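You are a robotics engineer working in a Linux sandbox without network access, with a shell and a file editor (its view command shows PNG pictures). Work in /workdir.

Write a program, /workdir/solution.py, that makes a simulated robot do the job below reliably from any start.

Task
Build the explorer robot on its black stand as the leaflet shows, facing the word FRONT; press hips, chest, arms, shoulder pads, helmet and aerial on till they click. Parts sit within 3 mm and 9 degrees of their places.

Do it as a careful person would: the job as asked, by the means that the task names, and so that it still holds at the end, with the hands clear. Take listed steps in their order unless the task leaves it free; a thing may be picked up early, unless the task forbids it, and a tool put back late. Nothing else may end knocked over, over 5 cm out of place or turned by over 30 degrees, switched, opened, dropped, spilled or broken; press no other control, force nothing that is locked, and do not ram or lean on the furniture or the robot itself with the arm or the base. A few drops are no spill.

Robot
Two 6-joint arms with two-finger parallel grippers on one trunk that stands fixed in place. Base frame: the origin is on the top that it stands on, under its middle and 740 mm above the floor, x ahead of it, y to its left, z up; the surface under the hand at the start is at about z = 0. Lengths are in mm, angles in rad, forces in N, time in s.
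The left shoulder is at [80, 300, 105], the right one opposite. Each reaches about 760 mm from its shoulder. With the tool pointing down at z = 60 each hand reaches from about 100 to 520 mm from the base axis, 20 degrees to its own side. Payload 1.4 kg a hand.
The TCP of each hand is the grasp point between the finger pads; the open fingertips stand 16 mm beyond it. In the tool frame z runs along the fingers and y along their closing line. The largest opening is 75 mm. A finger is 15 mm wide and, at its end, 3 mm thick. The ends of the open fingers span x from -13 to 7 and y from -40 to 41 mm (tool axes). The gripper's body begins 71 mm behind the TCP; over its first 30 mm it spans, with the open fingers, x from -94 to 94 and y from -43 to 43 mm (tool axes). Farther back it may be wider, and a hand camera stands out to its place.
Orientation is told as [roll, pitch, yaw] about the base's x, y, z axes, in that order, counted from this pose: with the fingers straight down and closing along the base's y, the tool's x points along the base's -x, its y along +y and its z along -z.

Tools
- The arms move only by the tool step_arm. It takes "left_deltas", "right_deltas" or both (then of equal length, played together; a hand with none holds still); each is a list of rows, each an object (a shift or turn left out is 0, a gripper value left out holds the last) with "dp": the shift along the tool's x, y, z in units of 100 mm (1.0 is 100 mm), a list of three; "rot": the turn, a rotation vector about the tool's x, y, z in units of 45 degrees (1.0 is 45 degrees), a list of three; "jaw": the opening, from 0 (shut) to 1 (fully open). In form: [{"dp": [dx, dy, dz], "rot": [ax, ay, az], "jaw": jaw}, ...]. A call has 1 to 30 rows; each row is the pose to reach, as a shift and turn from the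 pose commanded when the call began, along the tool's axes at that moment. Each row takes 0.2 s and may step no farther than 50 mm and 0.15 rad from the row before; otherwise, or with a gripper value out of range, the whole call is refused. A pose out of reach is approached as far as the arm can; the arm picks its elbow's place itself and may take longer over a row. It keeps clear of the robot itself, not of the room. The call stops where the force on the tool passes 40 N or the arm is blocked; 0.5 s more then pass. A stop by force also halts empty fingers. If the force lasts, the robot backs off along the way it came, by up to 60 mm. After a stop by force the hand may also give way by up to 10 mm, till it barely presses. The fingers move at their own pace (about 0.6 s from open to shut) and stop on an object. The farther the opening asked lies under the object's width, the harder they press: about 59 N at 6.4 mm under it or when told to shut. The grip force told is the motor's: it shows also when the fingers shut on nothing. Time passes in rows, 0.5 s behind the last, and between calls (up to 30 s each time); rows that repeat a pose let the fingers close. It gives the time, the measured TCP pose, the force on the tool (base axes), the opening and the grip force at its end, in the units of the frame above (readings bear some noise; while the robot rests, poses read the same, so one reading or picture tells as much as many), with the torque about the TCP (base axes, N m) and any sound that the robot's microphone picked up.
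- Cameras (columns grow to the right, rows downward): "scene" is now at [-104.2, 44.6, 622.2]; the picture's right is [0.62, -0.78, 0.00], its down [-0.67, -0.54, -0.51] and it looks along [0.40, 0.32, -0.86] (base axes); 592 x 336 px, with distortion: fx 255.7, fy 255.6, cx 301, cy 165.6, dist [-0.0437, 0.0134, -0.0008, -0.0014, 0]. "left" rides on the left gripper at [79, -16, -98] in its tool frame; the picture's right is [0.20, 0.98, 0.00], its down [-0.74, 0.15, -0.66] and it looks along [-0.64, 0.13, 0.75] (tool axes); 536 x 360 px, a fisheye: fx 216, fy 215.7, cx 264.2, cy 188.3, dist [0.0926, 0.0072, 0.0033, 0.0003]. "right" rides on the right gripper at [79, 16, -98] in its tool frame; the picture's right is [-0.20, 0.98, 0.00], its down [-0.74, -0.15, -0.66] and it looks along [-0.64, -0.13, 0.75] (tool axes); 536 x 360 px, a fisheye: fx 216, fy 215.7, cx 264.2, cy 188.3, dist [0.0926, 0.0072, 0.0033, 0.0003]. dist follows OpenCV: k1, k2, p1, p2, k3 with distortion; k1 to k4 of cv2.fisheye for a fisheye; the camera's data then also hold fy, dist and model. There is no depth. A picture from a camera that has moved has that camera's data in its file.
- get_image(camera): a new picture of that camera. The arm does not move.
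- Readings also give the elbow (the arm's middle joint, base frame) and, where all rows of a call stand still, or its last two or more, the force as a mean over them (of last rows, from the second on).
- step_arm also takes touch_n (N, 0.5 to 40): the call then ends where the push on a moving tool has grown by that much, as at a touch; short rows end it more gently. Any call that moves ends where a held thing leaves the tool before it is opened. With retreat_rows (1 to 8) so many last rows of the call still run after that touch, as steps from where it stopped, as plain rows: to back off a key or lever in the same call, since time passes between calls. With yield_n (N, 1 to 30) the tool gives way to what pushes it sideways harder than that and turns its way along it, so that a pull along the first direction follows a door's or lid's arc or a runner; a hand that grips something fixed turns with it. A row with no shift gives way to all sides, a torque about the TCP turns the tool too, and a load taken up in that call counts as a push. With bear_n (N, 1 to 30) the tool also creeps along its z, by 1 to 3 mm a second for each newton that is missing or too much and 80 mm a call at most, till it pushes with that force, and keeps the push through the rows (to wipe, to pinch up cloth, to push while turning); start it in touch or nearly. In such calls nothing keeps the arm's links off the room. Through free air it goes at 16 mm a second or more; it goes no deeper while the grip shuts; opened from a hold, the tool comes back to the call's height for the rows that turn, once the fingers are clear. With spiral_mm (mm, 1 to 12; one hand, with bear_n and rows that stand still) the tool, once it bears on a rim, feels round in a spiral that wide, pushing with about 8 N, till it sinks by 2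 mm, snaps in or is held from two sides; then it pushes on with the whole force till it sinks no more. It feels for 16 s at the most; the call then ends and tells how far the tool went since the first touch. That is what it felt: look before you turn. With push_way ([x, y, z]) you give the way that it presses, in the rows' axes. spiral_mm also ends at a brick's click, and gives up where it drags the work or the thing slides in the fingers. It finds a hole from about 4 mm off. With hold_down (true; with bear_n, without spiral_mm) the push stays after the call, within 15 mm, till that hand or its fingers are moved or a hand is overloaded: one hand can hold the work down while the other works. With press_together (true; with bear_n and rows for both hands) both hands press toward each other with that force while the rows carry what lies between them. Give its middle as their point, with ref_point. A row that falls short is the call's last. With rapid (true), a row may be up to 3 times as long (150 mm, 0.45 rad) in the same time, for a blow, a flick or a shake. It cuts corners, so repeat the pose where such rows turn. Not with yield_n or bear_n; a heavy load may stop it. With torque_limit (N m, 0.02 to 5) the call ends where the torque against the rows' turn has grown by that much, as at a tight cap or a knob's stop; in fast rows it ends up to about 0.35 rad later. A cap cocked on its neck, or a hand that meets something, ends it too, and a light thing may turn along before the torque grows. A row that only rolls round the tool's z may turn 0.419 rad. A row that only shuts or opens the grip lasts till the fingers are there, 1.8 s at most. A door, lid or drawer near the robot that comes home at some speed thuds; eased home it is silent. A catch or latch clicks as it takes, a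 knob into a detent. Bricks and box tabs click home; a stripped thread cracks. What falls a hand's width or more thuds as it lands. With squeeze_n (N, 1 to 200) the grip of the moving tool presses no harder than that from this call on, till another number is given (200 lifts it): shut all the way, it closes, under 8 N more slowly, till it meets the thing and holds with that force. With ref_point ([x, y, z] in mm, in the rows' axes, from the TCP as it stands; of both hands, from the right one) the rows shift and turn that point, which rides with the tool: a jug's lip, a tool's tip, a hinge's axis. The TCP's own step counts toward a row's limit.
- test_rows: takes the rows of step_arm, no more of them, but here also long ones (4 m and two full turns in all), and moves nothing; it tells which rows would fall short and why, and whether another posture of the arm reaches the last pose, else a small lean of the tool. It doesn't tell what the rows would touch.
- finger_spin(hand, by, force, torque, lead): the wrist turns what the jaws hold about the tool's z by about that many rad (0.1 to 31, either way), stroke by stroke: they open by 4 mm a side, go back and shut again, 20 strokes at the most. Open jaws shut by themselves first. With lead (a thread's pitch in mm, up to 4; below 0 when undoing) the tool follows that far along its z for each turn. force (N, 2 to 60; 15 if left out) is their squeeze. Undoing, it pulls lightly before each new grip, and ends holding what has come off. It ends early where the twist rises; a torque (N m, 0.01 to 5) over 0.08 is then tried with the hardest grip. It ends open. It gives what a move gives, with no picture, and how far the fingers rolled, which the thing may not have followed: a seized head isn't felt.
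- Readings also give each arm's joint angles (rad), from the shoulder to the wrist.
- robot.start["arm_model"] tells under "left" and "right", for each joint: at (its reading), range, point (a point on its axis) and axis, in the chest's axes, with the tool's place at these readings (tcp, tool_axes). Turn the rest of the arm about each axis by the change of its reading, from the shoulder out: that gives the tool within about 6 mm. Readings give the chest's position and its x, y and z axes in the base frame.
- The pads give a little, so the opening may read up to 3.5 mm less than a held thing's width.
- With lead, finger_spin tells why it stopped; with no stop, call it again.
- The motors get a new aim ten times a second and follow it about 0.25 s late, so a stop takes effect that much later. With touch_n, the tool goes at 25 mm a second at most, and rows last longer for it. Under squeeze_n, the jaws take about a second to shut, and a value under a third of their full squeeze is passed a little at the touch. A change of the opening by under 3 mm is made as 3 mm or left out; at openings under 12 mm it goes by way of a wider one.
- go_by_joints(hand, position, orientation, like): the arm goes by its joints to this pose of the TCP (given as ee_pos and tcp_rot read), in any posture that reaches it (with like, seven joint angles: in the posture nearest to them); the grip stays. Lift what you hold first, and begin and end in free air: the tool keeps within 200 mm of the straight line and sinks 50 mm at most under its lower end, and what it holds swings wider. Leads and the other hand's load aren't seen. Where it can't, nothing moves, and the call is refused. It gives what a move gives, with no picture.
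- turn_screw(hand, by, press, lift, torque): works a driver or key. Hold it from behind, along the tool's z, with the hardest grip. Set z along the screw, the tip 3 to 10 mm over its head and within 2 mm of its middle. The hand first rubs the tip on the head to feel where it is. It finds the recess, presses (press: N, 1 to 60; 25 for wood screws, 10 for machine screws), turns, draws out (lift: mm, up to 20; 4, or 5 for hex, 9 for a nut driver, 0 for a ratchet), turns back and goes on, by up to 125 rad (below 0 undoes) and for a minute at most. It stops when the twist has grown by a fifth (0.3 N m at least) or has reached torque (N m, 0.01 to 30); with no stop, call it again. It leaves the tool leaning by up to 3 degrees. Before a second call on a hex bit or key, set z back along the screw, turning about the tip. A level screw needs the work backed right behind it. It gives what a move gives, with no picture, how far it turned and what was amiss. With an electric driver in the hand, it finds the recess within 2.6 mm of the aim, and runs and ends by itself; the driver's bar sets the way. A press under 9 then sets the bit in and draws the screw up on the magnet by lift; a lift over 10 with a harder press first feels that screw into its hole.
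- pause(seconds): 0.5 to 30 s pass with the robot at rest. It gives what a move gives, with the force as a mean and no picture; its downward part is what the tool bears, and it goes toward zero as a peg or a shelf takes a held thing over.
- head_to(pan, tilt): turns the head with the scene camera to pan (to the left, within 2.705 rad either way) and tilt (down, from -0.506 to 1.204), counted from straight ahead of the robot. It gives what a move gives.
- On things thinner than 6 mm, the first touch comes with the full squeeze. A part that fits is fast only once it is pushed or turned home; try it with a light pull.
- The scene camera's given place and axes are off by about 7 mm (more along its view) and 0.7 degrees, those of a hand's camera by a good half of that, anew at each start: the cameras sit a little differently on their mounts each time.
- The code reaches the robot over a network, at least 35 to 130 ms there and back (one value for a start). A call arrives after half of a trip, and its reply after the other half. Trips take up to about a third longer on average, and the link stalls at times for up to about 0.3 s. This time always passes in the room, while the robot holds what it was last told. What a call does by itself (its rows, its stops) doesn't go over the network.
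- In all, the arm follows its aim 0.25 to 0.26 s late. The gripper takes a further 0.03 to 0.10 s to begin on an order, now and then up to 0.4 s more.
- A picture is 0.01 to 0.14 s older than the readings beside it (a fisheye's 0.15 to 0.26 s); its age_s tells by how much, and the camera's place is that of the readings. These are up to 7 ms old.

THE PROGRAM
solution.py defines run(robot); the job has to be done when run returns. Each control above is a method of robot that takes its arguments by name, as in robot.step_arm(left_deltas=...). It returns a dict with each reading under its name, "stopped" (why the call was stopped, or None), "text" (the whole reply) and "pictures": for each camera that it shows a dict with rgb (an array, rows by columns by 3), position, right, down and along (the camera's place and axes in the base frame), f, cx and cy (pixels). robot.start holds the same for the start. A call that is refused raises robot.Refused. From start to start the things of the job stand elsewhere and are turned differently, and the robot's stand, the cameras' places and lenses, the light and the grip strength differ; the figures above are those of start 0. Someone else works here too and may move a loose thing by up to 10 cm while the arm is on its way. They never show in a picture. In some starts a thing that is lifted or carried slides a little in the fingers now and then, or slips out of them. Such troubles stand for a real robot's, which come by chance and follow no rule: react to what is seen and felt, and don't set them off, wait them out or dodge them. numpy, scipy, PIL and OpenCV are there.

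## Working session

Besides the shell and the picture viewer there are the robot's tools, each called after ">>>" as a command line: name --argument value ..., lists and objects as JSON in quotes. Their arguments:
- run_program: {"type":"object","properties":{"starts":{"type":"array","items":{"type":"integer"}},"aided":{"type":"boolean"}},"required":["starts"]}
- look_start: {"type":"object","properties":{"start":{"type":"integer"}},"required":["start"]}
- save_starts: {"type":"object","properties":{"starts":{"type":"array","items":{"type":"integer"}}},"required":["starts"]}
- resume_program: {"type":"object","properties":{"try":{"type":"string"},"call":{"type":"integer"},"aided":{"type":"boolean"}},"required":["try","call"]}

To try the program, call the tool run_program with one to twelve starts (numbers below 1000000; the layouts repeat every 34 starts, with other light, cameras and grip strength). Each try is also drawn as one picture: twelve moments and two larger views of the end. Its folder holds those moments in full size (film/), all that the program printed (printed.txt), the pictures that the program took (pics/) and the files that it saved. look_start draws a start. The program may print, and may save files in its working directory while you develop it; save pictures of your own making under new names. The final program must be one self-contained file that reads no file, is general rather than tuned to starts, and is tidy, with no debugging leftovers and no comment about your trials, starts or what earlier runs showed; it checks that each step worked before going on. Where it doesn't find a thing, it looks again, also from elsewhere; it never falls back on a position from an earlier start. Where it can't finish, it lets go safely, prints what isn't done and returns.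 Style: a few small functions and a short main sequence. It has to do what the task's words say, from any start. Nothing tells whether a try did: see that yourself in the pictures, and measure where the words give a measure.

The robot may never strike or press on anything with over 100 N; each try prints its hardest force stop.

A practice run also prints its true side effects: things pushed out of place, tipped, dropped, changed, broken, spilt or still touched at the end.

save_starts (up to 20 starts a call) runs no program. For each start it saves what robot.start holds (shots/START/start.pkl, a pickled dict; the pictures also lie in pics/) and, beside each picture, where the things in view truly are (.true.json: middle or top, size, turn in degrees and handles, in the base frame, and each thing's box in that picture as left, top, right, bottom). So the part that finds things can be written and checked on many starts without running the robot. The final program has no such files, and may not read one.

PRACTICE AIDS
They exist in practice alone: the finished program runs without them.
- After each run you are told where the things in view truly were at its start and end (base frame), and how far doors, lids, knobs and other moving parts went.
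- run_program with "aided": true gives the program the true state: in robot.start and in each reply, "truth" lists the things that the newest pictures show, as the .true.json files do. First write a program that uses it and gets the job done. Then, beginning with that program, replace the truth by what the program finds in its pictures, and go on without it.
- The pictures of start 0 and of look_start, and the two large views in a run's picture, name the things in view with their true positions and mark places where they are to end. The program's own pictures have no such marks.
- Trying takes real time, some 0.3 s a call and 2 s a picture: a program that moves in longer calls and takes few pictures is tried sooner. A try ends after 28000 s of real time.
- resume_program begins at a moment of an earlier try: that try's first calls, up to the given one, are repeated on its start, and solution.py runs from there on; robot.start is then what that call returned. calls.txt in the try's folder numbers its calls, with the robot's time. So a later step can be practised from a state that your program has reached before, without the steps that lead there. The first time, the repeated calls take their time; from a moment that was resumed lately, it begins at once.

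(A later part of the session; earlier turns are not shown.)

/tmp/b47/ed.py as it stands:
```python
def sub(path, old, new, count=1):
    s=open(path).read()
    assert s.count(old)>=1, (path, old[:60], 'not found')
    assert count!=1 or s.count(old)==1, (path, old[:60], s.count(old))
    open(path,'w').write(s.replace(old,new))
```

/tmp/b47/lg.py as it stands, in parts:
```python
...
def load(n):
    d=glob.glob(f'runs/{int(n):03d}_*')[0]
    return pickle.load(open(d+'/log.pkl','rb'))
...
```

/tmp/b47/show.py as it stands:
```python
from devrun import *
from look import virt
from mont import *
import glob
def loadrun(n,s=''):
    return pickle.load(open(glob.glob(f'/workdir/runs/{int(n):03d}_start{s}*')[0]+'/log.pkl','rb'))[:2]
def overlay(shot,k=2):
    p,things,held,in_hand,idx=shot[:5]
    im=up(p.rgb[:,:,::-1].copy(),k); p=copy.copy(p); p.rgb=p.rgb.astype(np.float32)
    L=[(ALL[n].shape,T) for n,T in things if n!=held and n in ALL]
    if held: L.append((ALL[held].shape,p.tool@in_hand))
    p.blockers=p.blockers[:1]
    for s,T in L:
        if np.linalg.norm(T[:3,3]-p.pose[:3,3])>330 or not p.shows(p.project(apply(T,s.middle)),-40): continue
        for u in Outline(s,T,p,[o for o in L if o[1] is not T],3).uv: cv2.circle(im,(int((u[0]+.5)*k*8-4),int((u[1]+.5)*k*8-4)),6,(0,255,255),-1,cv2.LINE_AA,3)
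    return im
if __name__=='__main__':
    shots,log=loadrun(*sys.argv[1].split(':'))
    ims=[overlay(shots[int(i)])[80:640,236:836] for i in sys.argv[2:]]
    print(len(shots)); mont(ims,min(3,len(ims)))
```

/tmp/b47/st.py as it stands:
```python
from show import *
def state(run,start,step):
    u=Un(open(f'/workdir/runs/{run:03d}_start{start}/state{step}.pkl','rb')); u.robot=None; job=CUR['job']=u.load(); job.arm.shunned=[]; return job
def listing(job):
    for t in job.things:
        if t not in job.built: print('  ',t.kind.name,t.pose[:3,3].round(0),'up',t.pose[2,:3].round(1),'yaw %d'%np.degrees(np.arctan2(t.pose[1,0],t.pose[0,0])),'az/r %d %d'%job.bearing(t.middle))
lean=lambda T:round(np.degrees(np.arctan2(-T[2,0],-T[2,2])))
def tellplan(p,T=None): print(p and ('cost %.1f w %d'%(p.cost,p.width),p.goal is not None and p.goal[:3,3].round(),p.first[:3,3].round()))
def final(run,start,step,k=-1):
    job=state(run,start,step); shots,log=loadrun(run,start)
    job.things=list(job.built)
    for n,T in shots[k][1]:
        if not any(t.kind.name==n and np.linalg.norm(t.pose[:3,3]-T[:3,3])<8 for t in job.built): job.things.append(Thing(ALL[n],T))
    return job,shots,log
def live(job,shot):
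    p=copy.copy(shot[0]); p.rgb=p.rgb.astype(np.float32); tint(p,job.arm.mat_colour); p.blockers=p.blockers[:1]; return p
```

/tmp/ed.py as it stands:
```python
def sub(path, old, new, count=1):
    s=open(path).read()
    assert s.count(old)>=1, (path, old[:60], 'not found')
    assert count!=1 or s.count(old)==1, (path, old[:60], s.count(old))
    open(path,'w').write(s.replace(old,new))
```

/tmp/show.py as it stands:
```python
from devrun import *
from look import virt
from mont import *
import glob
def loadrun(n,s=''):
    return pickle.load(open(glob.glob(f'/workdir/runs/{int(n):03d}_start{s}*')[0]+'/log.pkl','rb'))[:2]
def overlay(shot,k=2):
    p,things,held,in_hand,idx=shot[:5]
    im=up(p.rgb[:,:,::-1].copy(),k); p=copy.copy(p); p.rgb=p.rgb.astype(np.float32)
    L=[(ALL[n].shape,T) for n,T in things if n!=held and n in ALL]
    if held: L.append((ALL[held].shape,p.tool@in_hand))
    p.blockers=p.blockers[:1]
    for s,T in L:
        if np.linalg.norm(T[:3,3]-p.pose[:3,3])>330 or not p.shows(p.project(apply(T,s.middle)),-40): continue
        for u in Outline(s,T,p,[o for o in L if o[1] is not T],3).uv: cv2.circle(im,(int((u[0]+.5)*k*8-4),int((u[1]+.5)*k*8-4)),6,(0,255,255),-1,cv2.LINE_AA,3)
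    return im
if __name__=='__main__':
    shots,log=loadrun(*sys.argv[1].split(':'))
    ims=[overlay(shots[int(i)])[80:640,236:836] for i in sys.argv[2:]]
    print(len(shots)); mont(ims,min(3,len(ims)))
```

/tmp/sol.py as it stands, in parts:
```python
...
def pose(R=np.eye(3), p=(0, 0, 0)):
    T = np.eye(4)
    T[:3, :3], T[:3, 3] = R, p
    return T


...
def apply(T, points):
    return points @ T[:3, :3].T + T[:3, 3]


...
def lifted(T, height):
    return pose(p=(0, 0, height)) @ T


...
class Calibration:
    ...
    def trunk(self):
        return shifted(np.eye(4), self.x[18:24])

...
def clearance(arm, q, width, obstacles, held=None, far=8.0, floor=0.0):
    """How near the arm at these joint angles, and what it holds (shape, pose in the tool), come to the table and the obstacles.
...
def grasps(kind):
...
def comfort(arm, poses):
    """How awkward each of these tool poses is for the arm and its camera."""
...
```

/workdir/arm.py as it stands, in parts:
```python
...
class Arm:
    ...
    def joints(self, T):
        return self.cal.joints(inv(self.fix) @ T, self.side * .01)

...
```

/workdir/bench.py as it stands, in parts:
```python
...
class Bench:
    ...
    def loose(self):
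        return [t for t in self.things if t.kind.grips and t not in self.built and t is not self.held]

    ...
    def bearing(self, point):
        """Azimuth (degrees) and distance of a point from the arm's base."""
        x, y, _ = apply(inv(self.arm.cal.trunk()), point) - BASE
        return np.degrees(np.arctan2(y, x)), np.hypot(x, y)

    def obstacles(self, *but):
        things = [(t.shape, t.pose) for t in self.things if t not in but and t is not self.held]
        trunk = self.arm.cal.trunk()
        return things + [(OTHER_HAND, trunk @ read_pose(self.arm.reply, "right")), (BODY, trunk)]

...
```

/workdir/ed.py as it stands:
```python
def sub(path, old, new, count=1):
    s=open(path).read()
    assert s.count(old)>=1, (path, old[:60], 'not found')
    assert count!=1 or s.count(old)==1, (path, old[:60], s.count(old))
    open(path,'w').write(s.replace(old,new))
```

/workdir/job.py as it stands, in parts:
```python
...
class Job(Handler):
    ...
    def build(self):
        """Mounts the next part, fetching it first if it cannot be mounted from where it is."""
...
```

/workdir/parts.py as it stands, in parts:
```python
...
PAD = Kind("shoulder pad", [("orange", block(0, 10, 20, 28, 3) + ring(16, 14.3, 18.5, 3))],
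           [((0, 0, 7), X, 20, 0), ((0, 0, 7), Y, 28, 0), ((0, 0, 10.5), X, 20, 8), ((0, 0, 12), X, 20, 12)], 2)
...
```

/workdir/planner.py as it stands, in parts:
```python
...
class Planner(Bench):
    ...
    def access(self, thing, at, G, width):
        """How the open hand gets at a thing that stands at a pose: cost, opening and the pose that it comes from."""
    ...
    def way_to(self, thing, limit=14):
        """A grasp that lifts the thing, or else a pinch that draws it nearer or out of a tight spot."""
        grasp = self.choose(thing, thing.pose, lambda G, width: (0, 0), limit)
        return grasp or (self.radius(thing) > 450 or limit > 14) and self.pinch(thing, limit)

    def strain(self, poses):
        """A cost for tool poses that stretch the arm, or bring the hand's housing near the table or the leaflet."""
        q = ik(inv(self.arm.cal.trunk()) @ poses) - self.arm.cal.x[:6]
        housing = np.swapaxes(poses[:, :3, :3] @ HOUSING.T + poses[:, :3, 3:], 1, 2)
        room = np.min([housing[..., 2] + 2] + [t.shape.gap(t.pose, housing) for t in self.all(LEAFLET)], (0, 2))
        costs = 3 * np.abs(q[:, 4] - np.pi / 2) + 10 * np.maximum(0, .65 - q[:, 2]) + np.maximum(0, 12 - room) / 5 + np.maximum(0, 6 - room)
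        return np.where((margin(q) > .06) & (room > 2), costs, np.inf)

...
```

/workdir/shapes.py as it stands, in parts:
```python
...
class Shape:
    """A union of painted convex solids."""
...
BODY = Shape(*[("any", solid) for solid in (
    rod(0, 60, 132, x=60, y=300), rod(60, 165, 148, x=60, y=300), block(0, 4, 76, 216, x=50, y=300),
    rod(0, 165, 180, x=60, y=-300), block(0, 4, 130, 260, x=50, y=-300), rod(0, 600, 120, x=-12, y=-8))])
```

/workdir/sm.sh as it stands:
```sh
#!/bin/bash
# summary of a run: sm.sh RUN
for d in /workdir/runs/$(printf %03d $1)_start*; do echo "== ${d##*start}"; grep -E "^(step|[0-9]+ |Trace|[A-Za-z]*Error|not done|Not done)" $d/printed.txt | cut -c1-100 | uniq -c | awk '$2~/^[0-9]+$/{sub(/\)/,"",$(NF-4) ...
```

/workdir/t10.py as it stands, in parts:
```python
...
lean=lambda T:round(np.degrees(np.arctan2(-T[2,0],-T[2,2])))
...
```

```bash
cd /workdir && cat > t120.py <<'E'
from st import *
import t10
from t10 import Dry
job=state(52,13,0); job.__class__=Dry
for step in range(12): job.build()
Pk(open('/tmp/s13.pkl','wb')).dump(job)
E
cat > t121.py <<'E'
from st import *
import t10
from t10 import Dry
u=Un(open('/tmp/s13.pkl','rb')); u.robot=None; job=u.load()
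pad=[t for t in job.loose() if t.kind is PAD][0]
print(pad.pose, job.bearing(pad.middle))
holds=grasps(PAD); plain=np.array([g.G for g in holds])
for S in PAD.spins:
    c=comfort(job.arm,pad.pose@S@plain)+[g.drawback/2 for g in holds]
    for k in np.argsort(c)[:8]:
        T=pad.pose@S@plain[k]
        print(c[k].round(1),holds[k].width,holds[k].fits,job.arm.joints(T).round(2),job.access(pad,pad.pose,S@plain[k],holds[k].width) is not None, [ (round(clearance(job.arm,job.arm.joints(T),holds[k].width+10,[o],floor=20),1)) for o in job.obstacles(pad) if clearance(job.arm,job.arm.joints(T),holds[k].width+10,[o],floor=20)<5], clearance(job.arm,job.arm.joints(T),holds[k].width+10,[job.obstacles()[-1]],floor=20))
print(job.way_to(pad,14)); print(job.way_to(pad,25))
E
python3 t120.py >/dev/null; python3 t121.py; grep -n "BODY" *.py | grep -v "^t[0-9]" | head; sed -n 1,138p parts.py
```

```text
[[ -0.947   0.322  -0.    119.1  ]
 [ -0.322  -0.947  -0.    198.926]
 [ -0.     -0.      1.     -0.   ]
 [  0.      0.      0.      1.   ]] (np.float64(-60.85256853233156), np.float64(102.36568815067102))
3.1 20 True [ 1.   -0.91  2.73  0.93  1.46 -0.22] False [np.float64(-50.3)] -50.276167544841684
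3.1 20 True [ 0.96 -1.01  2.75  0.95  1.43 -0.25] False [np.float64(-51.7)] -51.72293123568005
3.1 20 True [ 1.   -0.92  2.73  0.94  1.46 -0.23] False [np.float64(-50.3)] -50.28840110313891
3.1 20 True [ 1.03 -0.81  2.7   0.93  1.49 -0.2 ] False [np.float64(-52.0)] -51.953301462713455
3.2 20 True [ 1.03 -0.81  2.7   0.93  1.48 -0.2 ] False [np.float64(-52.0)] -51.96317011835259
3.2 20 True [ 0.96 -1.03  2.75  0.96  1.43 -0.26] False [np.float64(-49.7)] -49.70436844327946
3.3 20 True [ 1.06 -0.71  2.67  0.92  1.51 -0.18] False [np.float64(-52.1)] -52.122668816339115
3.3 20 True [ 1.06 -0.71  2.67  0.93  1.5  -0.18] False [np.float64(-52.1)] -52.13340856055049
3.1 20 True [ 1.   -0.91  2.73  0.93  1.46 -0.22] False [np.float64(-50.3)] -50.276167544841684
3.1 20 True [ 0.96 -1.01  2.75  0.95  1.43 -0.25] False [np.float64(-51.7)] -51.72293123568005
3.1 20 True [ 1.   -0.92  2.73  0.94  1.46 -0.23] False [np.float64(-50.3)] -50.28840110313891
3.1 20 True [ 1.03 -0.81  2.7   0.93  1.49 -0.2 ] False [np.float64(-52.0)] -51.953301462713455
3.2 20 True [ 1.03 -0.81  2.7   0.93  1.48 -0.2 ] False [np.float64(-52.0)] -51.96317011835259
3.2 20 True [ 0.96 -1.03  2.75  0.96  1.43 -0.26] False [np.float64(-49.7)] -49.70436844327946
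3.3 20 True [ 1.06 -0.71  2.67  0.92  1.51 -0.18] False [np.float64(-52.1)] -52.122668816339115
3.3 20 True [ 1.06 -0.71  2.67  0.93  1.5  -0.18] False [np.float64(-52.1)] -52.13340856055049
False
None
bench.py:66:        return things + [(OTHER_HAND, trunk @ read_pose(self.arm.reply, "right")), (BODY, trunk)]
e1.py:7:sub('shapes.py','''BODY = Shape(("any", rod(0, 60, 132, x=60, y=300)), ("any", rod(60, 165, 148, x=60, y=300)),
e1.py:10:BODY = Shape(*[("any", solid) for solid in (
e1.py:19:sub('bench.py','''        return things + [(BODY, self.arm.cal.trunk())]''','''        trunk = self.arm.cal.trunk()
e1.py:20:        return things + [(OTHER_HAND, trunk @ read_pose(self.arm.reply, "right")), (BODY, trunk)]''')
job_old.py:26:        return [(t.shape, t.pose) for t in self.things if t not in but and t is not self.held] + [(BODY, self.arm.cal.trunk())]
plan.py:26:        if other is not BODY and (np.linalg.norm(balls - apply(V, other.middle), axis=1) - radii).min() < other.radius + far + spare:
scene.py:106:    return [(other, U) for other, U in known if other is not BODY and other.gap(U, way).min() < shape.radius]
shapes.py:111:BODY = Shape(*[("any", solid) for solid in (
from fit import *

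RACK_HOLES = np.array([(0, -32, 4), (0, 32, 4)])
SLANT = [unit(X + Y), unit(X - Y)]

class Kind:
    """A sort of part: its shape, and where it can be gripped as (point, closing axis, width, drawback)."""

    def __init__(self, name, solids, grips=(), turns=1, mouth=0, lean=0):
        self.name, self.shape, self.grips, self.turns = name, Shape(*solids), grips, turns
        self.mouth, self.round = np.array([0, 0, mouth]), turns > 4
        self.lean = moved(np.eye(4), np.r_[0, 0, 0, 0, lean, 0], self.mouth)
        self.spins = [pose(rz(2 * np.pi * k / turns)) for k in range(turns)]
        self.paints = np.setdiff1d(self.shape.paint, [HOLE])

    @cached_property
    def inside(self):
        """Points that fill the part."""
        points = np.random.default_rng(0).uniform(self.shape.low, self.shape.high, (20000, 3))
        return points[self.shape.gap(np.eye(4), points) < 0]

    @cached_property
    def skin(self):
        """Points just under its surface."""
        points = np.random.default_rng(0).uniform(self.shape.low, self.shape.high, (40000, 3))
        return points[np.abs(self.shape.gap(np.eye(4), points) + .5) < .5][:900]

    @cached_property
    def centre(self):
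        return self.inside.mean(0) * ([0, 0, 1] if self.round else 1)

    def tilted(self, T, axis):
        """The part, resting at T, tilted about an axis by most of what would tip it over."""
        poses = [moved(T, np.r_[0 * Z, axis * a], apply(T, self.centre)) for a in np.radians(range(0, 72, 3))]
        rises = [-apply(U, self.shape.points)[:, 2].min() for U in poses]
        k = int(.75 * np.argmax(np.diff(rises, append=-9) < 0))
        return lifted(poses[k], rises[k])

    @cached_property
    def rests(self):
        """The poses in which it can lie on the table, each with how far it may tip from there."""
        shape, centre, found = self.shape, self.centre, []
        for normal in ConvexHull(shape.points).equations[:, :3]:
            R = Rot.align_vectors([-Z], [normal])[0].as_matrix()
            points = (shape.points - centre) @ R.T
            height = -points[:, 2].min()
            foot = ConvexHull(points[points[:, 2] < .4 - height, :2], qhull_options="QJ")
            lean = -foot.equations[:, 2].max() / height
            if lean > .02:
                found.append((-lean, len(found), pose(R, (0, 0, height) - R @ centre * Z)))
        rests = []
        for lean, _, T in sorted(found):
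            if all(T[2, :3] @ S[:3, :3] @ U[2, :3] < .965 for U, _ in rests for S in self.spins):
                rests.append((T, -lean))
        return rests

class Thing:
    def __init__(self, kind, T):
        self.kind, self.shape, self.pose = kind, kind.shape, T

    @property
    def middle(self):
        return apply(self.pose, self.shape.middle)

    @property
    def upright(self):
        return self.pose[2, 2] > .97

    @property
    def freedom(self):
        """How firmly a fit is held to the thing's pose: one that lies, or stands in a hole, may lean."""
        return STANDING if self.upright and self.pose[2, 3] < 2 else LEANING

def socket(z, width):
    return "hole", block(z, z + .05, width, width)

def bore(z, width, **at):
    return "hole", rod(z, z + .05, width, **at)

def arm_kind(name, s):
    x = s * 18.2
    return Kind(name, [("white", block(63, 75, 17, 16.6, x=s * .5)), ("white", block(18, 75, 18, 18, 1.4, x=x)),
                       ("white", block(0, 18, 20, 45, 3.3, x=x, y=-11.5)), ("grey", block(0, 22, 20, 20, 2.6, x=x, y=-44)),
                       socket(75, 7.9), bore(22, 8.6, x=x, y=-44)],
                [((s * 6, 0, 68), Y, 18, 0), ((x, 0, 62), Y, 18, 1), ((s * 9.6, 0, 69), X, 35, 1), ((x, 0, 40), Y, 18, 4)], mouth=63, lean=-s * .06)

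BOOT = Kind("boot", [("purple", block(0, 8.8, 28, 44, 3, y=-4) + ring(16, 24, 26, 2.5, y=1)),
                     ("grey", block(0, 4.8, 22, 9.3, 2, y=-29.4) + ring(8.8, 22, 3.2, 1.5, y=-27.8)), socket(16, 10.3)],
            [((0, 0, 7), X, 28, 0), ((0, -8, 6), Y, 52, 8)])
KNEE = [(s * w / 2, y, z) for z, w, out in ((24, 9, -15), (33, 17.5, -20.6), (43.6, 12.4, -15.7)) for y in (out, -11.5) for s in (-1, 1)]
SHIN = Kind("shin", [("white", ring(0, 28, 29, 4) + ring(15.5, 28, 31, 4, y=1) + ring(44, 22.3, 23.4, 3.2)), ("purple", KNEE), socket(44, 10.3)],
            [((0, 0, 14), X, 28, 0), ((0, 1, 12), Y, 31, 6)])
THIGH = Kind("thigh", [("grey", ring(0, 22, 22, 4) + ring(18, 26, 26, 4) + ring(36, 22, 22, 4)), socket(36, 10.3)],
             [((0, 0, 18), X, 26, 0), ((0, 0, 18), Y, 26, 0)], 4)
HIPS = Kind("hips", [("white", block(0, 12, 68, 28, 4) + ring(20, 58.5, 26.4, 4)), ("white", peg(20, 50, 11.6, 2.5)),
                     ("orange", block(2, 16.5, 15.6, 6, y=-14.6))],
            [((0, -1.8, 10), Y, 31.6, 0), ((0, 0, 33), X, 11.6, 1), ((0, 0, 33), Y, 11.6, 1)])
WAIST = Kind("waist", [("black", ring(0, 30, 22, 4) + ring(8, 34, 26, 4) + ring(16, 30, 22, 4)), socket(16, 12.3)],
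             [((0, 0, 8), X, 34, 0), ((0, 0, 8), Y, 26, 0)], 2)
CHEST = Kind("chest", [("purple", ring(0, 45.5, 30, 4) + ring(26, 60, 36, 5, y=-1) + ring(46, 56, 30, 5)), ("grey", peg(46, 58, 9.6, 2.4)),
                       ("white", block(20, 35.5, 23.5, 6, y=-18.1)), ("grey", block(6, 12, 24, 28, y=30)), ("grey", peg(12, 24.5, 7.2, 2.5, y=32.3))]
             + [("grey", solid) for s in (-1, 1) for solid in (block(14, 30, 19, 20, x=s * 36.8), peg(30, 53.7, 7.1, 2.4, x=s * 39))],
             [((0, -2, 30), Y, 38, 0), ((0, 0, 55), X, 9.6, 3), ((0, 0, 55), Y, 9.6, 3), ((38, 0, 24), Y, 20, 6), ((-38, 0, 24), Y, 20, 6),
              ((0, 34, 9), X, 24, 6), ((0, 0, 5), X, 51, 8)])
RIGHT_ARM, LEFT_ARM = arm_kind("right arm", -1), arm_kind("left arm", 1)
PAD = Kind("shoulder pad", [("orange", block(0, 10, 20, 28, 3) + ring(16, 14.3, 18.5, 3))],
           [((0, 0, 7), X, 20, 0), ((0, 0, 7), Y, 28, 0), ((0, 0, 10.5), X, 20, 8), ((0, 0, 12), X, 20, 12)], 2)
BACKPACK = Kind("backpack", [("grey", block(0, 22, 59, 24, 4)), bore(22, 16.8, x=18), bore(22, 16.8, x=-18)],
                [((0, 0, 14), X, 59, 0), ((0, 0, 14), Y, 24, 0), ((0, 6, 16), X, 59, 1), ((0, 9, 18), X, 59, 4)], 2)
TANK = Kind("tank", [("blue", disc(0, 13.5) + rod(1.3, 36.2, 16) + disc(42.2, 9.2)), ("grey", rod(42.2, 46, 5))], [((0, 0, 32), X, 16, 0), ((0, 0, 23), Z, 46, 6)], 24)
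HELMET = Kind("helmet", [("white", ring(0, 24.3, 24.3, 4.3) + block(8, 23, 32, 30, 4.7) + ring(30, 22.4, 22.4, 4.4)), ("white", peg(30, 38.4, 6.1, 2)),
                         ("visor", block(11.2, 20, 22, 5, y=-14.6))],
              [((0, 0, 15), X, 32, 0), ((0, -1, 15), Y, 32, 0)] + [((0, 0, 15), axis, 37.2, 4) for axis in SLANT])
RODS = [[(s * x, y, z) for x, z in ((8.2, 7.6), (5.6, 10), (23.9, 24.8), (21.3, 27.4)) for y in (-2.1, 2.1)] for s in (-1, 1)]
AERIAL = Kind("aerial", [("orange", block(0, 13.6, 16, 16, 2))] + [("orange", solid) for solid in RODS],
              [((0, 0, 8), Y, 16, 0), ((0, 0, 14.5), Y, 16, 1), ((0, 0, 24.8), X, 47.8, 12)], 2)
CLOTH = Shape(("green", [(x, y, z) for y in (-.5, .5) for x, z in ((4, 63), (4, 86), (32, 74.5))]))
FLAG = Kind("flag", [("grey", rod(0, 88, 8)), *CLOTH.solids],
            [((0, 0, 76), rz(a) @ Y, 8, 6 * abs(a)) for a in np.radians(range(-30, 31, 10))]
            + [((0, 0, 30), rz(a) @ Y, 8, 2) for a in np.radians(range(0, 180, 30))]
            + [((0, y, z), X, 8, 3) for y in (-2, 2) for z in (32, 44)])
LANTERN = Kind("lantern", [("black", rod(0, 26.7, 7.8)), ("yellow", rod(26.7, 44, 14)), ("yellow", disc(44, 14) + rod(52.4, 57, 22))],
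               [((0, 0, 36), X, 14, 1), ((0, 0, 55), X, 22, 0)], 24)
STAND = Kind("stand", [("black", ring(0, 132, 96, 17, y=-4) + ring(16, 124.4, 88.4, 15, y=-4))] + [("grey", peg(16, 124.2, 9.5, 3, x=x)) for x in (-21, 21)])
LEAFLET = Kind("leaflet", [("white", [(x, y, z) for x in (-210, 210) for y, z in ((-96, 0), (96, 0), (50, 265), (45, 265))])])
RACK = Kind("rack", [("black", block(0, 20, 28, 96, 3)), bore(20, 9.4, y=32), bore(20, 9.4, y=-32)], turns=2)

# The leaflet's steps: the part's kind, the step that carries it (None: the stand), its seat on that,
# how far above the seat it begins to engage, and whether it clicks.
STEPS = [(BOOT, None, (-21, 0, 16), 108, False), (BOOT, None, (21, 0, 16), 108, False),
         (SHIN, None, (-21, 0, 32), 92, False), (SHIN, None, (21, 0, 32), 92, False),
         (THIGH, None, (-21, 0, 76), 48, False), (THIGH, None, (21, 0, 76), 48, False),
         (HIPS, None, (0, 0, 112.5), 11.7, True), (WAIST, 6, (0, 0, 19.6), 30.4, False), (CHEST, 6, (0, 0, 36), 14, True),
         (RIGHT_ARM, 8, (-39, 0, -32), 22.7, True), (LEFT_ARM, 8, (39, 0, -32), 22.7, True),
         (PAD, 8, (-39, 0, 43), 10.7, True), (PAD, 8, (39, 0, 43), 10.7, True),
         (BACKPACK, 8, (0, 32.3, 12), 12.5, False), (TANK, 13, (-18, 0, 6), 16, False), (TANK, 13, (18, 0, 6), 16, False),
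         (HELMET, 8, (0, 0, 46), 12, True), (AERIAL, 16, (0, 0, 30), 8.4, True),
         (LANTERN, 10, (18.2, -44, 4), 18, False), (FLAG, 9, (-18.2, -44, 4), 18, False)]
```

```bash
cd /workdir && sed -n 85,113p shapes.py; cat e1.py | head -24; cat > t121.py <<'E'
from st import *
import t10
from t10 import Dry
u=Un(open('/tmp/s13.pkl','rb')); u.robot=None; job=u.load()
pad=[t for t in job.loose() if t.kind is PAD][0]
holds=grasps(PAD); plain=np.array([g.G for g in holds])
rows=[]
for S in PAD.spins:
    c=comfort(job.arm,pad.pose@S@plain)+[g.drawback/2 for g in holds]
    for k in np.flatnonzero(c<np.inf):
        T=pad.pose@S@plain[k]
        q=job.arm.joints(T)
        gaps=[Shape(('any',np.array(s[1]))) for s in BODY.solids]
        rows.append((clearance(job.arm,q,holds[k].width+10,[job.obstacles()[-1]],floor=20),c[k],holds[k].width,q.round(2),t10.lean(T),[round(clearance(job.arm,q,holds[k].width+10,[(g,job.arm.cal.trunk())],floor=40,far=30)) for g in gaps]))
for r in sorted(rows,key=lambda r:-r[0])[:15]: print(r)
print(job.arm.cal.trunk(), job.arm.cal.x[:6])
E
python3 t121.py
```

```text
        local = (points - T[:3, 3]) @ T[:3, :3]
        return np.maximum.reduceat(local @ self.planes[:, :3].T + self.planes[:, 3], self.first, -1).min(-1)

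FINGER = [(14.7, -3.8, 6.3, .1, 2.6), (8.7, -11, 6.1, .3, 3.8), (-6.3, -23.3, 6, .6, 5.9), (-23.3, -33.7, 8.6, .5, 9.1),
          (-46.3, -51, 9.4, 1.1, 17.4), (-63, -56, 11, 1, 24)]

FINGERTIP, CORNER = np.array([1, 0, 14.7]), np.array([6.3, 0, 14.7])

def finger_solids(width, count):
    cuts = [[[(x, s * (width / 2 + gap + t), z) for x in (a, b) for t in (0, thick)] for z, a, b, gap, thick in FINGER] for s in (-1, 1)]
    return [("any", c[k] + c[k + 1]) for c in cuts for k in range(count)]

@lru_cache(200)
def gripper(width, spare=0):
    """The fingers at an opening, and the body behind them with room to spare round it, in the tool frame."""
    return Shape(*finger_solids(width, 5), ("any", block(-100, spare - 63, 106 + 2 * spare, max(86, width + 50) + 2 * spare, x=-41)))

@lru_cache(2)
def wrist(spare):
    """The camera, its bracket and the hand's motor."""
    return Shape(("any", apply(LENS, np.array(block(-24 - spare, 3 + spare, 24 + 2 * spare, 24 + 2 * spare)))),
                 ("any", block(-135 - spare, spare - 100, 76 + 2 * spare, 30 + 2 * spare, x=34, y=-16)), ("any", rod(-200, -100, 78 + 2 * spare, x=-44)))

LENS = pose(np.array([[.203, -.738, -.643], [.979, .153, .133], [0, -.657, .754]]), (79, -16, -98))
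WRIST = wrist(0)
OTHER_HAND = Shape(*[(paint, np.array(points) * [1, -1, 1]) for paint, points in gripper(75).solids + WRIST.solids])
BODY = Shape(*[("any", solid) for solid in (
    rod(0, 60, 132, x=60, y=300), rod(60, 165, 148, x=60, y=300), block(0, 4, 76, 216, x=50, y=300),
    rod(0, 165, 180, x=60, y=-300), block(0, 4, 130, 260, x=50, y=-300), rod(0, 600, 120, x=-12, y=-8))])
from ed import sub
# right arm
sub('kin.py','''def read_pose(reply):
    return pose(Rot.from_euler("xyz", reply["left_tcp_rot"]).as_matrix() @ DOWN, reply["left_ee_pos"])''',
'''def read_pose(reply, hand="left"):
    return pose(Rot.from_euler("xyz", reply[f"{hand}_tcp_rot"]).as_matrix() @ DOWN, reply[f"{hand}_ee_pos"])''')
sub('shapes.py','''BODY = Shape(("any", rod(0, 60, 132, x=60, y=300)), ("any", rod(60, 165, 148, x=60, y=300)),
              ("any", block(0, 4, 76, 216, x=50, y=300)), ("any", rod(0, 600, 120, x=-12, y=-8)))''',
'''OTHER_HAND = Shape(*[(paint, np.array(points) * [1, -1, 1]) for paint, points in gripper(75).solids + WRIST.solids])
BODY = Shape(*[("any", solid) for solid in (
    rod(0, 60, 132, x=60, y=300), rod(60, 165, 148, x=60, y=300), block(0, 4, 76, 216, x=50, y=300),
    rod(0, 165, 180, x=60, y=-300), block(0, 4, 130, 260, x=50, y=-300), rod(0, 600, 120, x=-12, y=-8))])''')
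sub('bench.py','''        """Takes the right hand out of the way, calibrates the left arm on the mat, and finds the things."""
        arm, pics = self.arm, []
        arm.robot.step_arm(right_deltas=[{"dp": [0, -.45 * k, 0]} for k in (1, 2, 3)])
''','''        """Calibrates the arm on the mat, and finds the things."""
        arm, pics = self.arm, []
''')
sub('bench.py','''        return things + [(BODY, self.arm.cal.trunk())]''','''        trunk = self.arm.cal.trunk()
        return things + [(OTHER_HAND, trunk @ read_pose(self.arm.reply, "right")), (BODY, trunk)]''')
# best of all spots
sub('scene.py','''        """Looks for one thing for each kind in the list; gives those that it finds."""''','''        """Looks for one thing for each kind in the list; gives those that it finds. A poor match counts only for want of a better."""''')
sub('scene.py','''            if quality > .09:
                missing.remove(thing.kind); found.append(self.add(thing))
(8.0, np.float64(17.943572641754525), 28, array([0.19, 0.37, 2.37, 1.13, 1.19, 0.37]), -48, [12, 9, 9, 29, 29, 29])
(8.0, np.float64(17.943572641754525), 28, array([0.19, 0.37, 2.37, 1.13, 1.19, 0.37]), -48, [12, 9, 9, 29, 29, 29])
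(np.float64(7.912292521027744), np.float64(16.379152595006445), 28, array([0.21, 0.29, 2.4 , 1.11, 1.2 , 0.4 ]), -44, [12, 8, 9, 30, 30, 30])
(np.float64(7.912292521027723), np.float64(16.379152595006452), 28, array([0.21, 0.29, 2.4 , 1.11, 1.2 , 0.4 ]), -44, [12, 8, 9, 30, 30, 30])
(np.float64(7.326707316605049), np.float64(15.050303116165441), 28, array([0.22, 0.21, 2.43, 1.09, 1.22, 0.44]), -40, [12, 7, 8, 30, 30, 30])
(np.float64(7.3267073166050025), np.float64(15.050303116165441), 28, array([0.22, 0.21, 2.43, 1.09, 1.22, 0.44]), -40, [12, 7, 8, 30, 30, 30])
(np.float64(7.00264085252171), np.float64(16.17912110394061), 28, array([0.2 , 0.36, 2.38, 1.13, 1.18, 0.37]), -48, [12, 9, 7, 29, 29, 29])
(np.float64(7.00264085252171), np.float64(16.17912110394061), 28, array([0.2 , 0.36, 2.38, 1.13, 1.18, 0.37]), -48, [12, 9, 7, 29, 29, 29])
(np.float64(6.311586497546102), np.float64(14.687863240477546), 28, array([0.21, 0.28, 2.41, 1.11, 1.2 , 0.41]), -44, [12, 7, 6, 30, 30, 30])
(np.float64(6.311586497546102), np.float64(14.687863240477546), 28, array([0.21, 0.28, 2.41, 1.11, 1.2 , 0.41]), -44, [12, 7, 6, 30, 30, 30])
(np.float64(5.998467374278578), np.float64(13.369778242354332), 28, array([0.23, 0.21, 2.44, 1.08, 1.21, 0.45]), -40, [11, 6, 6, 30, 30, 30])
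(np.float64(5.998467374278576), np.float64(13.369778242354332), 28, array([0.23, 0.21, 2.44, 1.08, 1.21, 0.45]), -40, [11, 6, 6, 30, 30, 30])
(np.float64(5.953642316241854), np.float64(16.015710299229447), 28, array([0.21, 0.35, 2.4 , 1.12, 1.18, 0.38]), -48, [11, 7, 6, 29, 29, 29])
(np.float64(5.953642316241826), np.float64(16.015710299229447), 28, array([0.21, 0.35, 2.4 , 1.12, 1.18, 0.38]), -48, [11, 7, 6, 29, 29, 29])
(np.float64(5.8905124119388255), np.float64(14.628477609142486), 28, array([0.22, 0.28, 2.42, 1.1 , 1.19, 0.42]), -44, [11, 6, 6, 30, 30, 30])
[[  1.     -0.011  -0.015  11.78 ]
 [  0.011   1.      0.002 -12.936]
 [  0.015  -0.003   1.     -0.395]
 [  0.      0.      0.      1.   ]] [-0.002 -0.001  0.025  0.032  0.012 -0.014]
```

```bash
cd /workdir && ls runs | grep -E "start(13|47|81)$"; grep -h -A3 "shoulder" runs/052_start13/printed.txt | head -30; ./sm.sh 52 | grep -A8 "== 13"
```

```text
052_start13
11 shoulder pad (call 391) wall 626 cpu 107
  plan 5.176092 w 28 lean 32.0
  seen shoulder pad 0.27 [-0.35  0.31 -0.    0.    0.    0.48]
  gripped -1.0 share 0.28 in hand [-0.58  0.38  0.81 -1.61 -0.44 -3.05]
step 12: stopped in row 12 (left hand): the held thing left the tool; the commanded pose is now the measured one
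found 23 missing [] [('shoulder pad', 291.0, 15.0, [0.0, 0.0, 1.0])]
  plan 8.430812 w 28 lean 40.0
  seen shoulder pad 0.28 [-0.03 -0.25 -0.    0.    0.    0.26]
  gripped -1.0 share 0.21 in hand [ 0.6   0.1   0.29 -0.57 -0.04 -0.48]
  H 0.36 66.3
  S 0.3 292.0 [-0.34  0.18 -1.16] at [ 3.39  1.32 19.86] rot [ 0.1  -0.49 -0.4 ]
--
12 shoulder pad (call 451) wall 720 cpu 129
  plan 24.665394 w 28 lean -32.0
  seen shoulder pad 0.43 [ 0.06 -0.23 -0.    0.   -0.   -0.2 ]
  gripped -0.8 share 0.45 in hand [ 1.21  0.15  0.26 -0.24  0.31 -0.  ]
  H 0.41 62.8
  seen shoulder pad 0.42 [ 2.65 -0.99 -0.    0.   -0.    0.31]
  plan 6.5058107 w 28 lean 40.0
  seen shoulder pad 0.34 [-0.68  0.69 -0.    0.    0.    0.47]
step 13: a pose was out of reach
found 23 missing [] []
  plan 14.566249 w 28 lean 40.0
  seen shoulder pad 0.31 [-1.01  0.19 -0.   -0.    0.   -0.16]
step 13: a pose was out of reach
found 23 missing [] []
  plan 2.4663825 w 20 lean 28.0
  seen shoulder pad 0.22 [ 0.24  0.23 -0.   -0.    0.   -0.02]
  gripped -1.3 share 0.28 in hand [-1.66  0.31  1.56  0.26  0.14  0.51]
  H 0.36 61.9
== 13
0:26 1:44 2:62 3:80 4:98 5:115 
    step 6: stopped in row 5 (left hand): the held thing left the tool; the commanded pose is now the me
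6:167 7:190 8:208 9:239 10:345 11:391 
    step 12: stopped in row 12 (left hand): the held thing left the tool; the commanded pose is now the
12:451 
    step 13: a pose was out of reach x2
13:575 14:593 15:612 16:631 17:653 18:677 
    step 19: the flag cannot be brought to its place x10
```

```bash
cd /workdir && cat st.py; cat t119.py; cat > t122.py <<'E'
from st import *
L="51:0 40:5 52:9 51:10 40:11 52:12 52:13 52:14 53:15 53:16 53:17 53:18 57:19 56:54 54:21 56:22 56:23 56:24 57:25 57:26 57:27 57:28 57:29 57:30 57:31 57:32 57:33".split()
for s in L:
    job=state(*map(int,s.split(':')),0)
    f=lambda k:' '.join('%4.0f/%3.0f'%job.bearing(t.middle) for t in job.all(k))
    print(s,'stand',f(STAND),'helmet',f(HELMET),'aerial',f(AERIAL),'chest',f(CHEST),'R',f(RIGHT_ARM),'L',f(LEFT_ARM),'hips',f(HIPS),'waist',f(WAIST))
E
python3 t122.py
```

```text
from show import *
def state(run,start,step):
    u=Un(open(f'/workdir/runs/{run:03d}_start{start}/state{step}.pkl','rb')); u.robot=None; job=CUR['job']=u.load(); job.arm.shunned=[]; job.other_hand=getattr(job,'other_hand',pose(p=(299,-241,150))); return job
def listing(job):
    for t in job.things:
        if t not in job.built: print('  ',t.kind.name,t.pose[:3,3].round(0),'up',t.pose[2,:3].round(1),'yaw %d'%np.degrees(np.arctan2(t.pose[1,0],t.pose[0,0])),'az/r %d %d'%job.bearing(t.middle))
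lean=lambda T:round(np.degrees(np.arctan2(-T[2,0],-T[2,2])))
def tellplan(p,T=None): print(p and ('cost %.1f w %d'%(p.cost,p.width),p.goal is not None and p.goal[:3,3].round(),p.first[:3,3].round()))
def final(run,start,step,k=-1):
    job=state(run,start,step); shots,log=loadrun(run,start)
    job.things=list(job.built)
    for n,T in shots[k][1]:
        if not any(t.kind.name==n and np.linalg.norm(t.pose[:3,3]-T[:3,3])<8 for t in job.built): job.things.append(Thing(ALL[n],T))
    return job,shots,log
def live(job,shot):
    p=copy.copy(shot[0]); p.rgb=p.rgb.astype(np.float32); tint(p,job.arm.mat_colour); p.blockers=p.blockers[:1]; return p
from st import *
for rs in sys.argv[1:]:
    run,start=map(int,rs.split(':')); job=state(run,start,0); t=job.all(HELMET)[0]; job=job.imagined(6,t,True); t0=time.time()
    p=job.pinch(t,25); T=t.pose@p.first
    print(rs,'r %d'%job.radius(t),'cost %.1f tilt %.2f open %d sink %.1f lean %d'%(p.cost,T[2,1],p.opening,p.sink,lean(T)),job.arm.joints(T).round(2),'best peg %.1f'%min([c[0] for c in job.peg_pinches(t)]+[99]),'t %.1f'%(time.time()-t0))
51:0 stand   -9/362 helmet   16/725 aerial    1/701 chest    7/572 R   31/514 L  -82/174 hips   30/412 waist   17/482
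40:5 stand   -7/394 helmet   13/690 aerial   20/708 chest    9/613 R   21/621 L  -69/287 hips   27/502 waist   19/543
52:9 stand   -8/365 helmet   12/744 aerial    1/707 chest    4/579 R   27/428 L  -75/208 hips   27/346 waist   20/492
51:10 stand   -6/370 helmet   22/648 aerial   14/735 chest    8/575 R   20/582 L  -77/194 hips   24/344 waist    4/458
40:11 stand   -7/373 helmet   17/619 aerial    8/742 chest   -3/647 R    8/592 L  -77/237 hips   23/527 waist   11/427
52:12 stand   -8/356 helmet   16/698 aerial   -3/696 chest    6/606 R   25/585 L  -70/214 hips   35/403 waist   16/401
52:13 stand   -7/359 helmet   15/666 aerial    6/727 chest    8/585 R   21/570 L  -81/191 hips   30/431 waist   14/492
52:14 stand   -9/366 helmet   19/633 aerial    5/732 chest    6/593 R   29/474 L  -75/205 hips   31/354 waist   14/486
53:15 stand   -8/361 helmet   28/588 aerial    7/741 chest    8/567 R   28/605 L  -66/259 hips   34/417 waist   -2/523
53:16 stand   -8/387 helmet   23/673 aerial    7/719 chest    1/628 R   13/637 L  -68/251 hips   25/356 waist   12/528
53:17 stand   -7/376 helmet   28/648 aerial   20/670 chest    7/596 R   27/587 L  -71/189 hips   27/445 waist   -0/526
53:18 stand   -6/367 helmet   24/677 aerial    7/716 chest    8/584 R   33/546 L  -82/144 hips   26/459 waist   18/518
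57:19 stand   -6/373 helmet   28/671 aerial   21/662 chest   -2/616 R   34/559 L  -66/205 hips   13/607 waist   20/530
56:54 stand   33/314 helmet   63/615 aerial   59/545 chest   39/594 R   77/388 L  -53/133 hips   70/300 waist   59/429
54:21 stand   -8/358 helmet   25/573 aerial   -1/683 chest    7/571 R   33/526 L  -69/228 hips   32/365 waist   14/514
56:22 stand   -8/368 helmet    5/715 aerial   11/636 chest   -3/651 R   32/457 L  -80/188 hips   22/523 waist   13/538
56:23 stand   -8/362 helmet   18/688 aerial    1/748 chest    9/574 R   22/604 L  -75/282 hips   20/499 waist   17/429
56:24 stand   -8/378 helmet   22/639 aerial    5/764 chest    6/619 R   29/587 L  -77/225 hips   31/351 waist   11/515
57:25 stand   -8/378 helmet   24/693 aerial    2/766 chest   -2/648 R   12/633 L  -68/232 hips   23/475 waist   11/545
57:26 stand   -8/360 helmet   13/636 aerial    2/716 chest    8/571 R   28/583 L  -76/236 hips   29/367 waist   18/383
57:27 stand   -8/378 helmet   17/632 aerial    9/741 chest    3/581 R   23/574 L  -64/280 hips   31/372 waist   20/511
57:28 stand   -8/367 helmet   20/713 aerial   14/654 chest    3/587 R   29/557 L  -33/ 94 hips   17/576 waist   20/510
57:29 stand   -9/377 helmet   25/642 aerial   21/691 chest    5/619 R   32/480 L  -23/130 hips   22/525 waist   14/555
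57:30 stand   -7/402 helmet   17/616 aerial    1/700 chest    5/619 R   24/640 L  -60/247 hips   22/495 waist   -4/564
57:31 stand   -8/365 helmet   19/675 aerial   16/712 chest    5/573 R   26/557 L  -75/277 hips   28/424 waist   15/383
57:32 stand   -6/395 helmet   24/691 aerial   -1/760 chest    4/630 R   24/625 L  -31/122 hips   31/420 waist   19/512
57:33 stand   -7/378 helmet   16/583 aerial   13/678 chest    6/575 R   24/621 L  -67/262 hips   27/349 waist   19/394
```

```bash
cd /workdir && cat > t123.py <<'E'
from st import *
from t10 import Dry
def rakes(self, thing, rake):
    azimuth, hook = self.bearing(thing.middle)[0], np.mean(rake.shape.solids[3][1], 0) + 8 * Y
    for roll, slant, tilt, side in itertools.product((0, -12, 12), (0, -12, 12), (55, 45, 65), (0, 180)):
        R, out = Rot.from_euler("ZXYZ", (azimuth + slant, roll, -tilt, side), degrees=True).as_matrix(), rz(np.radians(azimuth + slant)) @ X
        T = pose(R, thing.middle + 42 * out - R @ hook)
        yield lifted(T, 6 - apply(T, rake.shape.points)[:, 2].min()), out, (roll,slant,tilt,side)
job=state(52,9,0); h=job.all(HELMET)[0]; base=h.pose.copy(); out=rz(np.radians(12))@X
for r in (690,720,744,760,775):
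    h.pose=pose(p=(r-744)*out)@base
    for rake in job.all(LEFT_ARM):
        holds=grasps(rake.kind); plain=np.array([g.G for g in holds]); rows=[]
        for T,o,info in rakes(job,h,rake):
            c=comfort(job.arm,T@plain)+[g.drawback/2 for g in holds]; c2=comfort(job.arm,lifted(T,35)@plain); s=job.strain(T@plain)
            c=np.where((c2<np.inf)&(s<np.inf),c,np.inf)
            for k in np.argsort(c)[:1]:
                if c[k]<np.inf: rows.append((round(c[k],1),info,holds[k].fits,holds[k].width,'lean',lean(T@plain[k]),'lean0',round(np.degrees(np.arctan2(-plain[k][2,0],-plain[k][2,2]))),plain[k][:3,3].round(),job.arm.joints(T@plain[k]).round(2),round(s[k],1)))
        print(r,len(rows)); [print('  ',*x) for x in sorted(rows,key=lambda x:x[0])[:5]]
E
python3 t123.py
```

```text
Traceback (most recent call last):
  File "/workdir/t123.py", line 14, in <module>
    for T,o,info in rakes(job,h,rake):
                    ~~~~~^^^^^^^^^^^^
  File "/workdir/t123.py", line 6, in rakes
    R, out = Rot.from_euler("ZXYZ", (azimuth + slant, roll, -tilt, side), degrees=True).as_matrix(), rz(np.radians(azimuth + slant)) @ X
             ~~~~~~~~~~~~~~^^^^^^^^^^^^^^^^^^^^^^^^^^^^^^^^^^^^^^^^^^^^^^^^^^^^^^^^^^^^
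  File "scipy/spatial/transform/_rotation.pyx", line 1413, in scipy.spatial.transform._rotation.Rotation.from_euler
ValueError: Expected axis specification to be a non-empty string of upto 3 characters, got ZXYZ
```

```bash
cd /workdir && python3 - <<'E'
from ed import sub
sub('t123.py','''Rot.from_euler("ZXYZ", (azimuth + slant, roll, -tilt, side), degrees=True).as_matrix()''','''Rot.from_euler("ZXY", (azimuth + slant, roll, -tilt), degrees=True).as_matrix()@rz(np.radians(side))''')
E
python3 t123.py
```

```text
690 54
   2.9 (0, -12, 55, 180) True 18 lean 59 lean0 4 [ 6.  0. 71.] [-0.2   1.07  0.74  0.27  1.4  -0.09] 0.5
   3.0 (0, -12, 65, 180) True 18 lean 57 lean0 -8 [ 6.  0. 71.] [-0.2   1.07  0.76  0.29  1.41 -0.1 ] 0.5
   3.1 (0, 0, 55, 180) True 18 lean 59 lean0 4 [ 7.  0. 76.] [-0.15  1.07  0.73  0.26  1.62  0.04] 0.2
   3.1 (0, 0, 65, 180) True 18 lean 57 lean0 -8 [ 6.  0. 71.] [-0.15  1.1   0.7   0.31  1.62  0.04] 0.2
   3.1 (0, -12, 45, 180) True 18 lean 61 lean0 16 [ 7.  0. 71.] [-0.19  1.09  0.71  0.25  1.4  -0.09] 0.5
720 42
   5.9 (-12, 12, 45, 0) True 18 lean 61 lean0 16 [ 4.  0. 76.] [-0.28  1.13  0.7   0.19  1.59  0.26] 0.1
   6.0 (0, -12, 65, 180) True 18 lean 65 lean0 0 [ 6.  0. 71.] [-0.2   1.14  0.72  0.12  1.38 -0.08] 1.3
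   6.2 (0, -12, 55, 180) True 18 lean 67 lean0 12 [ 7.  0. 71.] [-0.2   1.15  0.69  0.1   1.38 -0.07] 0.7
   6.2 (0, 12, 45, 0) True 18 lean 65 lean0 20 [ 5.  0. 71.] [-0.22  1.13  0.76  0.08  1.74  0.09] 2.1
   6.2 (-12, 12, 55, 0) True 18 lean 59 lean0 4 [ 5.  0. 76.] [-0.28  1.14  0.7   0.22  1.59  0.26] 0.0
744 9
   10.3 (-12, 0, 55, 180) True 18 lean 75 lean0 20 [ 9.  0. 76.] [-0.2   1.22  0.65 -0.08  1.52  0.22] 1.4
   12.0 (12, -12, 45, 180) True 18 lean 73 lean0 28 [11.  0. 78.] [-0.16  1.2   0.66 -0.04  1.47 -0.23] 2.6
   12.3 (-12, -12, 55, 180) True 18 lean 75 lean0 20 [10.  0. 79.] [-0.26  1.23  0.63 -0.05  1.26  0.15] 2.1
   12.6 (-12, 0, 45, 180) True 18 lean 77 lean0 32 [12.  0. 78.] [-0.2   1.23  0.63 -0.11  1.52  0.22] 1.0
   12.9 (-12, 0, 65, 180) True 18 lean 73 lean0 8 [ 8.  0. 79.] [-0.2   1.17  0.75 -0.1   1.51  0.22] 4.1
760 0
775 0
```

```bash
cd /workdir && python3 - <<'E'
from ed import sub
sub('t123.py','''(0, -12, 12), (0, -12, 12), (55, 45, 65)''','''(0, -12, 12,-24,24,-36,36), (0, -12, 12,24,-24), (55, 45, 65,75)''')
sub('t123.py','''        yield lifted(T, 6 - apply(T, rake.shape.points)[:, 2].min()), out, (roll,slant,tilt,side)''','''        T=lifted(T, 6 - apply(T, rake.shape.points)[:, 2].min())
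        if apply(T,hook)[2]<28: yield T, out, (roll,slant,tilt,side,round(apply(T,hook)[2]))''')
sub('t123.py','42 * out','39 * out')
sub('t123.py','(690,720,744,760,775)','(720,744,755,765,775)')
sub('t123.py','job.all(LEFT_ARM)','job.all(LEFT_ARM)+job.all(RIGHT_ARM)')
sub('t123.py','[:5]','[:4]')
E
python3 t123.py
```

```text
720 97
   5.9 (0, -12, 55, 180, 21) True 18 lean 67 lean0 12 [ 7.  0. 71.] [-0.2   1.13  0.74  0.08  1.38 -0.07] 0.7
   5.9 (-24, 12, 65, 180, 25) True 18 lean 65 lean0 0 [ 6.  0. 71.] [-0.21  1.12  0.75  0.06  1.59  0.48] 0.1
   6.0 (0, 0, 65, 180, 20) True 18 lean 65 lean0 0 [ 6.  0. 71.] [-0.15  1.15  0.71  0.11  1.62  0.04] 0.9
   6.0 (0, -12, 65, 180, 20) True 18 lean 65 lean0 0 [ 6.  0. 71.] [-0.2   1.12  0.77  0.09  1.38 -0.08] 1.4
720 102
   5.5 (-12, 24, 75, 0, 27) True 18 lean 59 lean0 -16 [-5.  0. 71.] [-0.22  1.11  0.75  0.21  1.81  0.39] 0.7
   5.8 (-12, 12, 75, 0, 27) True 18 lean 59 lean0 -16 [-4.  0. 76.] [-0.28  1.13  0.71  0.22  1.58  0.26] 0.0
   5.9 (0, 12, 55, 0, 21) True 18 lean 67 lean0 12 [-7.  0. 71.] [-0.22  1.13  0.73  0.07  1.75  0.09] 0.7
   6.0 (0, 12, 65, 0, 20) True 18 lean 65 lean0 0 [-6.  0. 71.] [-0.22  1.12  0.76  0.09  1.74  0.09] 1.3
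744 31
   9.2 (-24, 12, 75, 180, 24) True 18 lean 71 lean0 -4 [ 6.  0. 71.] [-0.19  1.2   0.71 -0.08  1.65  0.48] 0.6
   9.4 (-24, 0, 65, 180, 25) True 18 lean 73 lean0 8 [ 7.  0. 76.] [-0.25  1.18  0.73 -0.1   1.41  0.41] 0.5
   9.4 (-24, 12, 65, 180, 25) True 18 lean 73 lean0 8 [ 6.  0. 71.] [-0.19  1.2   0.69 -0.09  1.67  0.48] 0.3
   9.5 (-24, 0, 75, 180, 24) True 18 lean 71 lean0 -4 [ 5.  0. 76.] [-0.24  1.17  0.75 -0.09  1.4   0.4 ] 0.6
744 31
   8.7 (-24, 12, 45, 180, 26) True 18 lean 69 lean0 24 [-3.  0. 75.] [-0.19  1.2   0.65  0.02  1.63  0.48] 0.2
   8.8 (-24, 12, 55, 180, 26) True 18 lean 67 lean0 12 [-4.  0. 76.] [-0.19  1.2   0.65  0.04  1.62  0.48] 0.1
   9.3 (-24, 0, 55, 180, 26) True 18 lean 71 lean0 16 [-5.  0. 71.] [-0.24  1.2   0.72 -0.08  1.4   0.4 ] 1.2
   9.4 (-24, 0, 45, 180, 26) True 18 lean 73 lean0 28 [-5.  0. 71.] [-0.24  1.2   0.7  -0.1   1.41  0.41] 0.5
755 9
   11.1 (-24, 12, 65, 180, 25) True 18 lean 77 lean0 12 [ 8.  0. 76.] [-0.18  1.22  0.72 -0.2   1.7   0.48] 1.4
   11.2 (-24, 0, 65, 180, 25) True 18 lean 77 lean0 12 [ 8.  0. 76.] [-0.24  1.22  0.7  -0.19  1.44  0.42] 1.4
   12.0 (-24, 12, 75, 180, 24) True 18 lean 71 lean0 -4 [ 5.  0. 79.] [-0.18  1.22  0.66 -0.05  1.65  0.48] 0.3
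   14.0 (-24, 12, 55, 180, 26) True 18 lean 75 lean0 20 [22.  0. 73.] [-0.18  1.25  0.63 -0.12  1.69  0.48] 1.4
755 8
   10.6 (-24, 12, 55, 180, 26) True 18 lean 71 lean0 16 [-4.  0. 76.] [-0.18  1.24  0.63 -0.04  1.66  0.49] 0.9
   11.3 (-24, 0, 45, 180, 26) True 18 lean 77 lean0 32 [-2.  0. 75.] [-0.24  1.21  0.75 -0.21  1.44  0.42] 2.8
   11.3 (-24, 12, 45, 180, 26) True 18 lean 77 lean0 32 [-2.  0. 75.] [-0.18  1.2   0.75 -0.22  1.71  0.48] 2.9
   12.1 (-24, 0, 55, 180, 26) True 18 lean 71 lean0 16 [-3.  0. 79.] [-0.24  1.22  0.66 -0.04  1.4   0.4 ] 0.7
765 2
   16.2 (-24, 12, 75, 180, 24) True 18 lean 75 lean0 0 [ 6.  0. 80.] [-0.18  1.26  0.63 -0.13  1.69  0.48] 4.9
   16.3 (-24, 0, 75, 180, 24) True 18 lean 75 lean0 0 [ 6.  0. 80.] [-0.24  1.27  0.62 -0.12  1.43  0.42] 5.1
765 2
   14.0 (-24, 12, 45, 180, 26) True 18 lean 77 lean0 32 [ 0.  0. 78.] [-0.18  1.26  0.64 -0.16  1.71  0.48] 2.1
   14.1 (-24, 0, 45, 180, 26) True 18 lean 77 lean0 32 [ 0.  0. 78.] [-0.24  1.26  0.64 -0.16  1.44  0.42] 2.1
775 0
775 0
```

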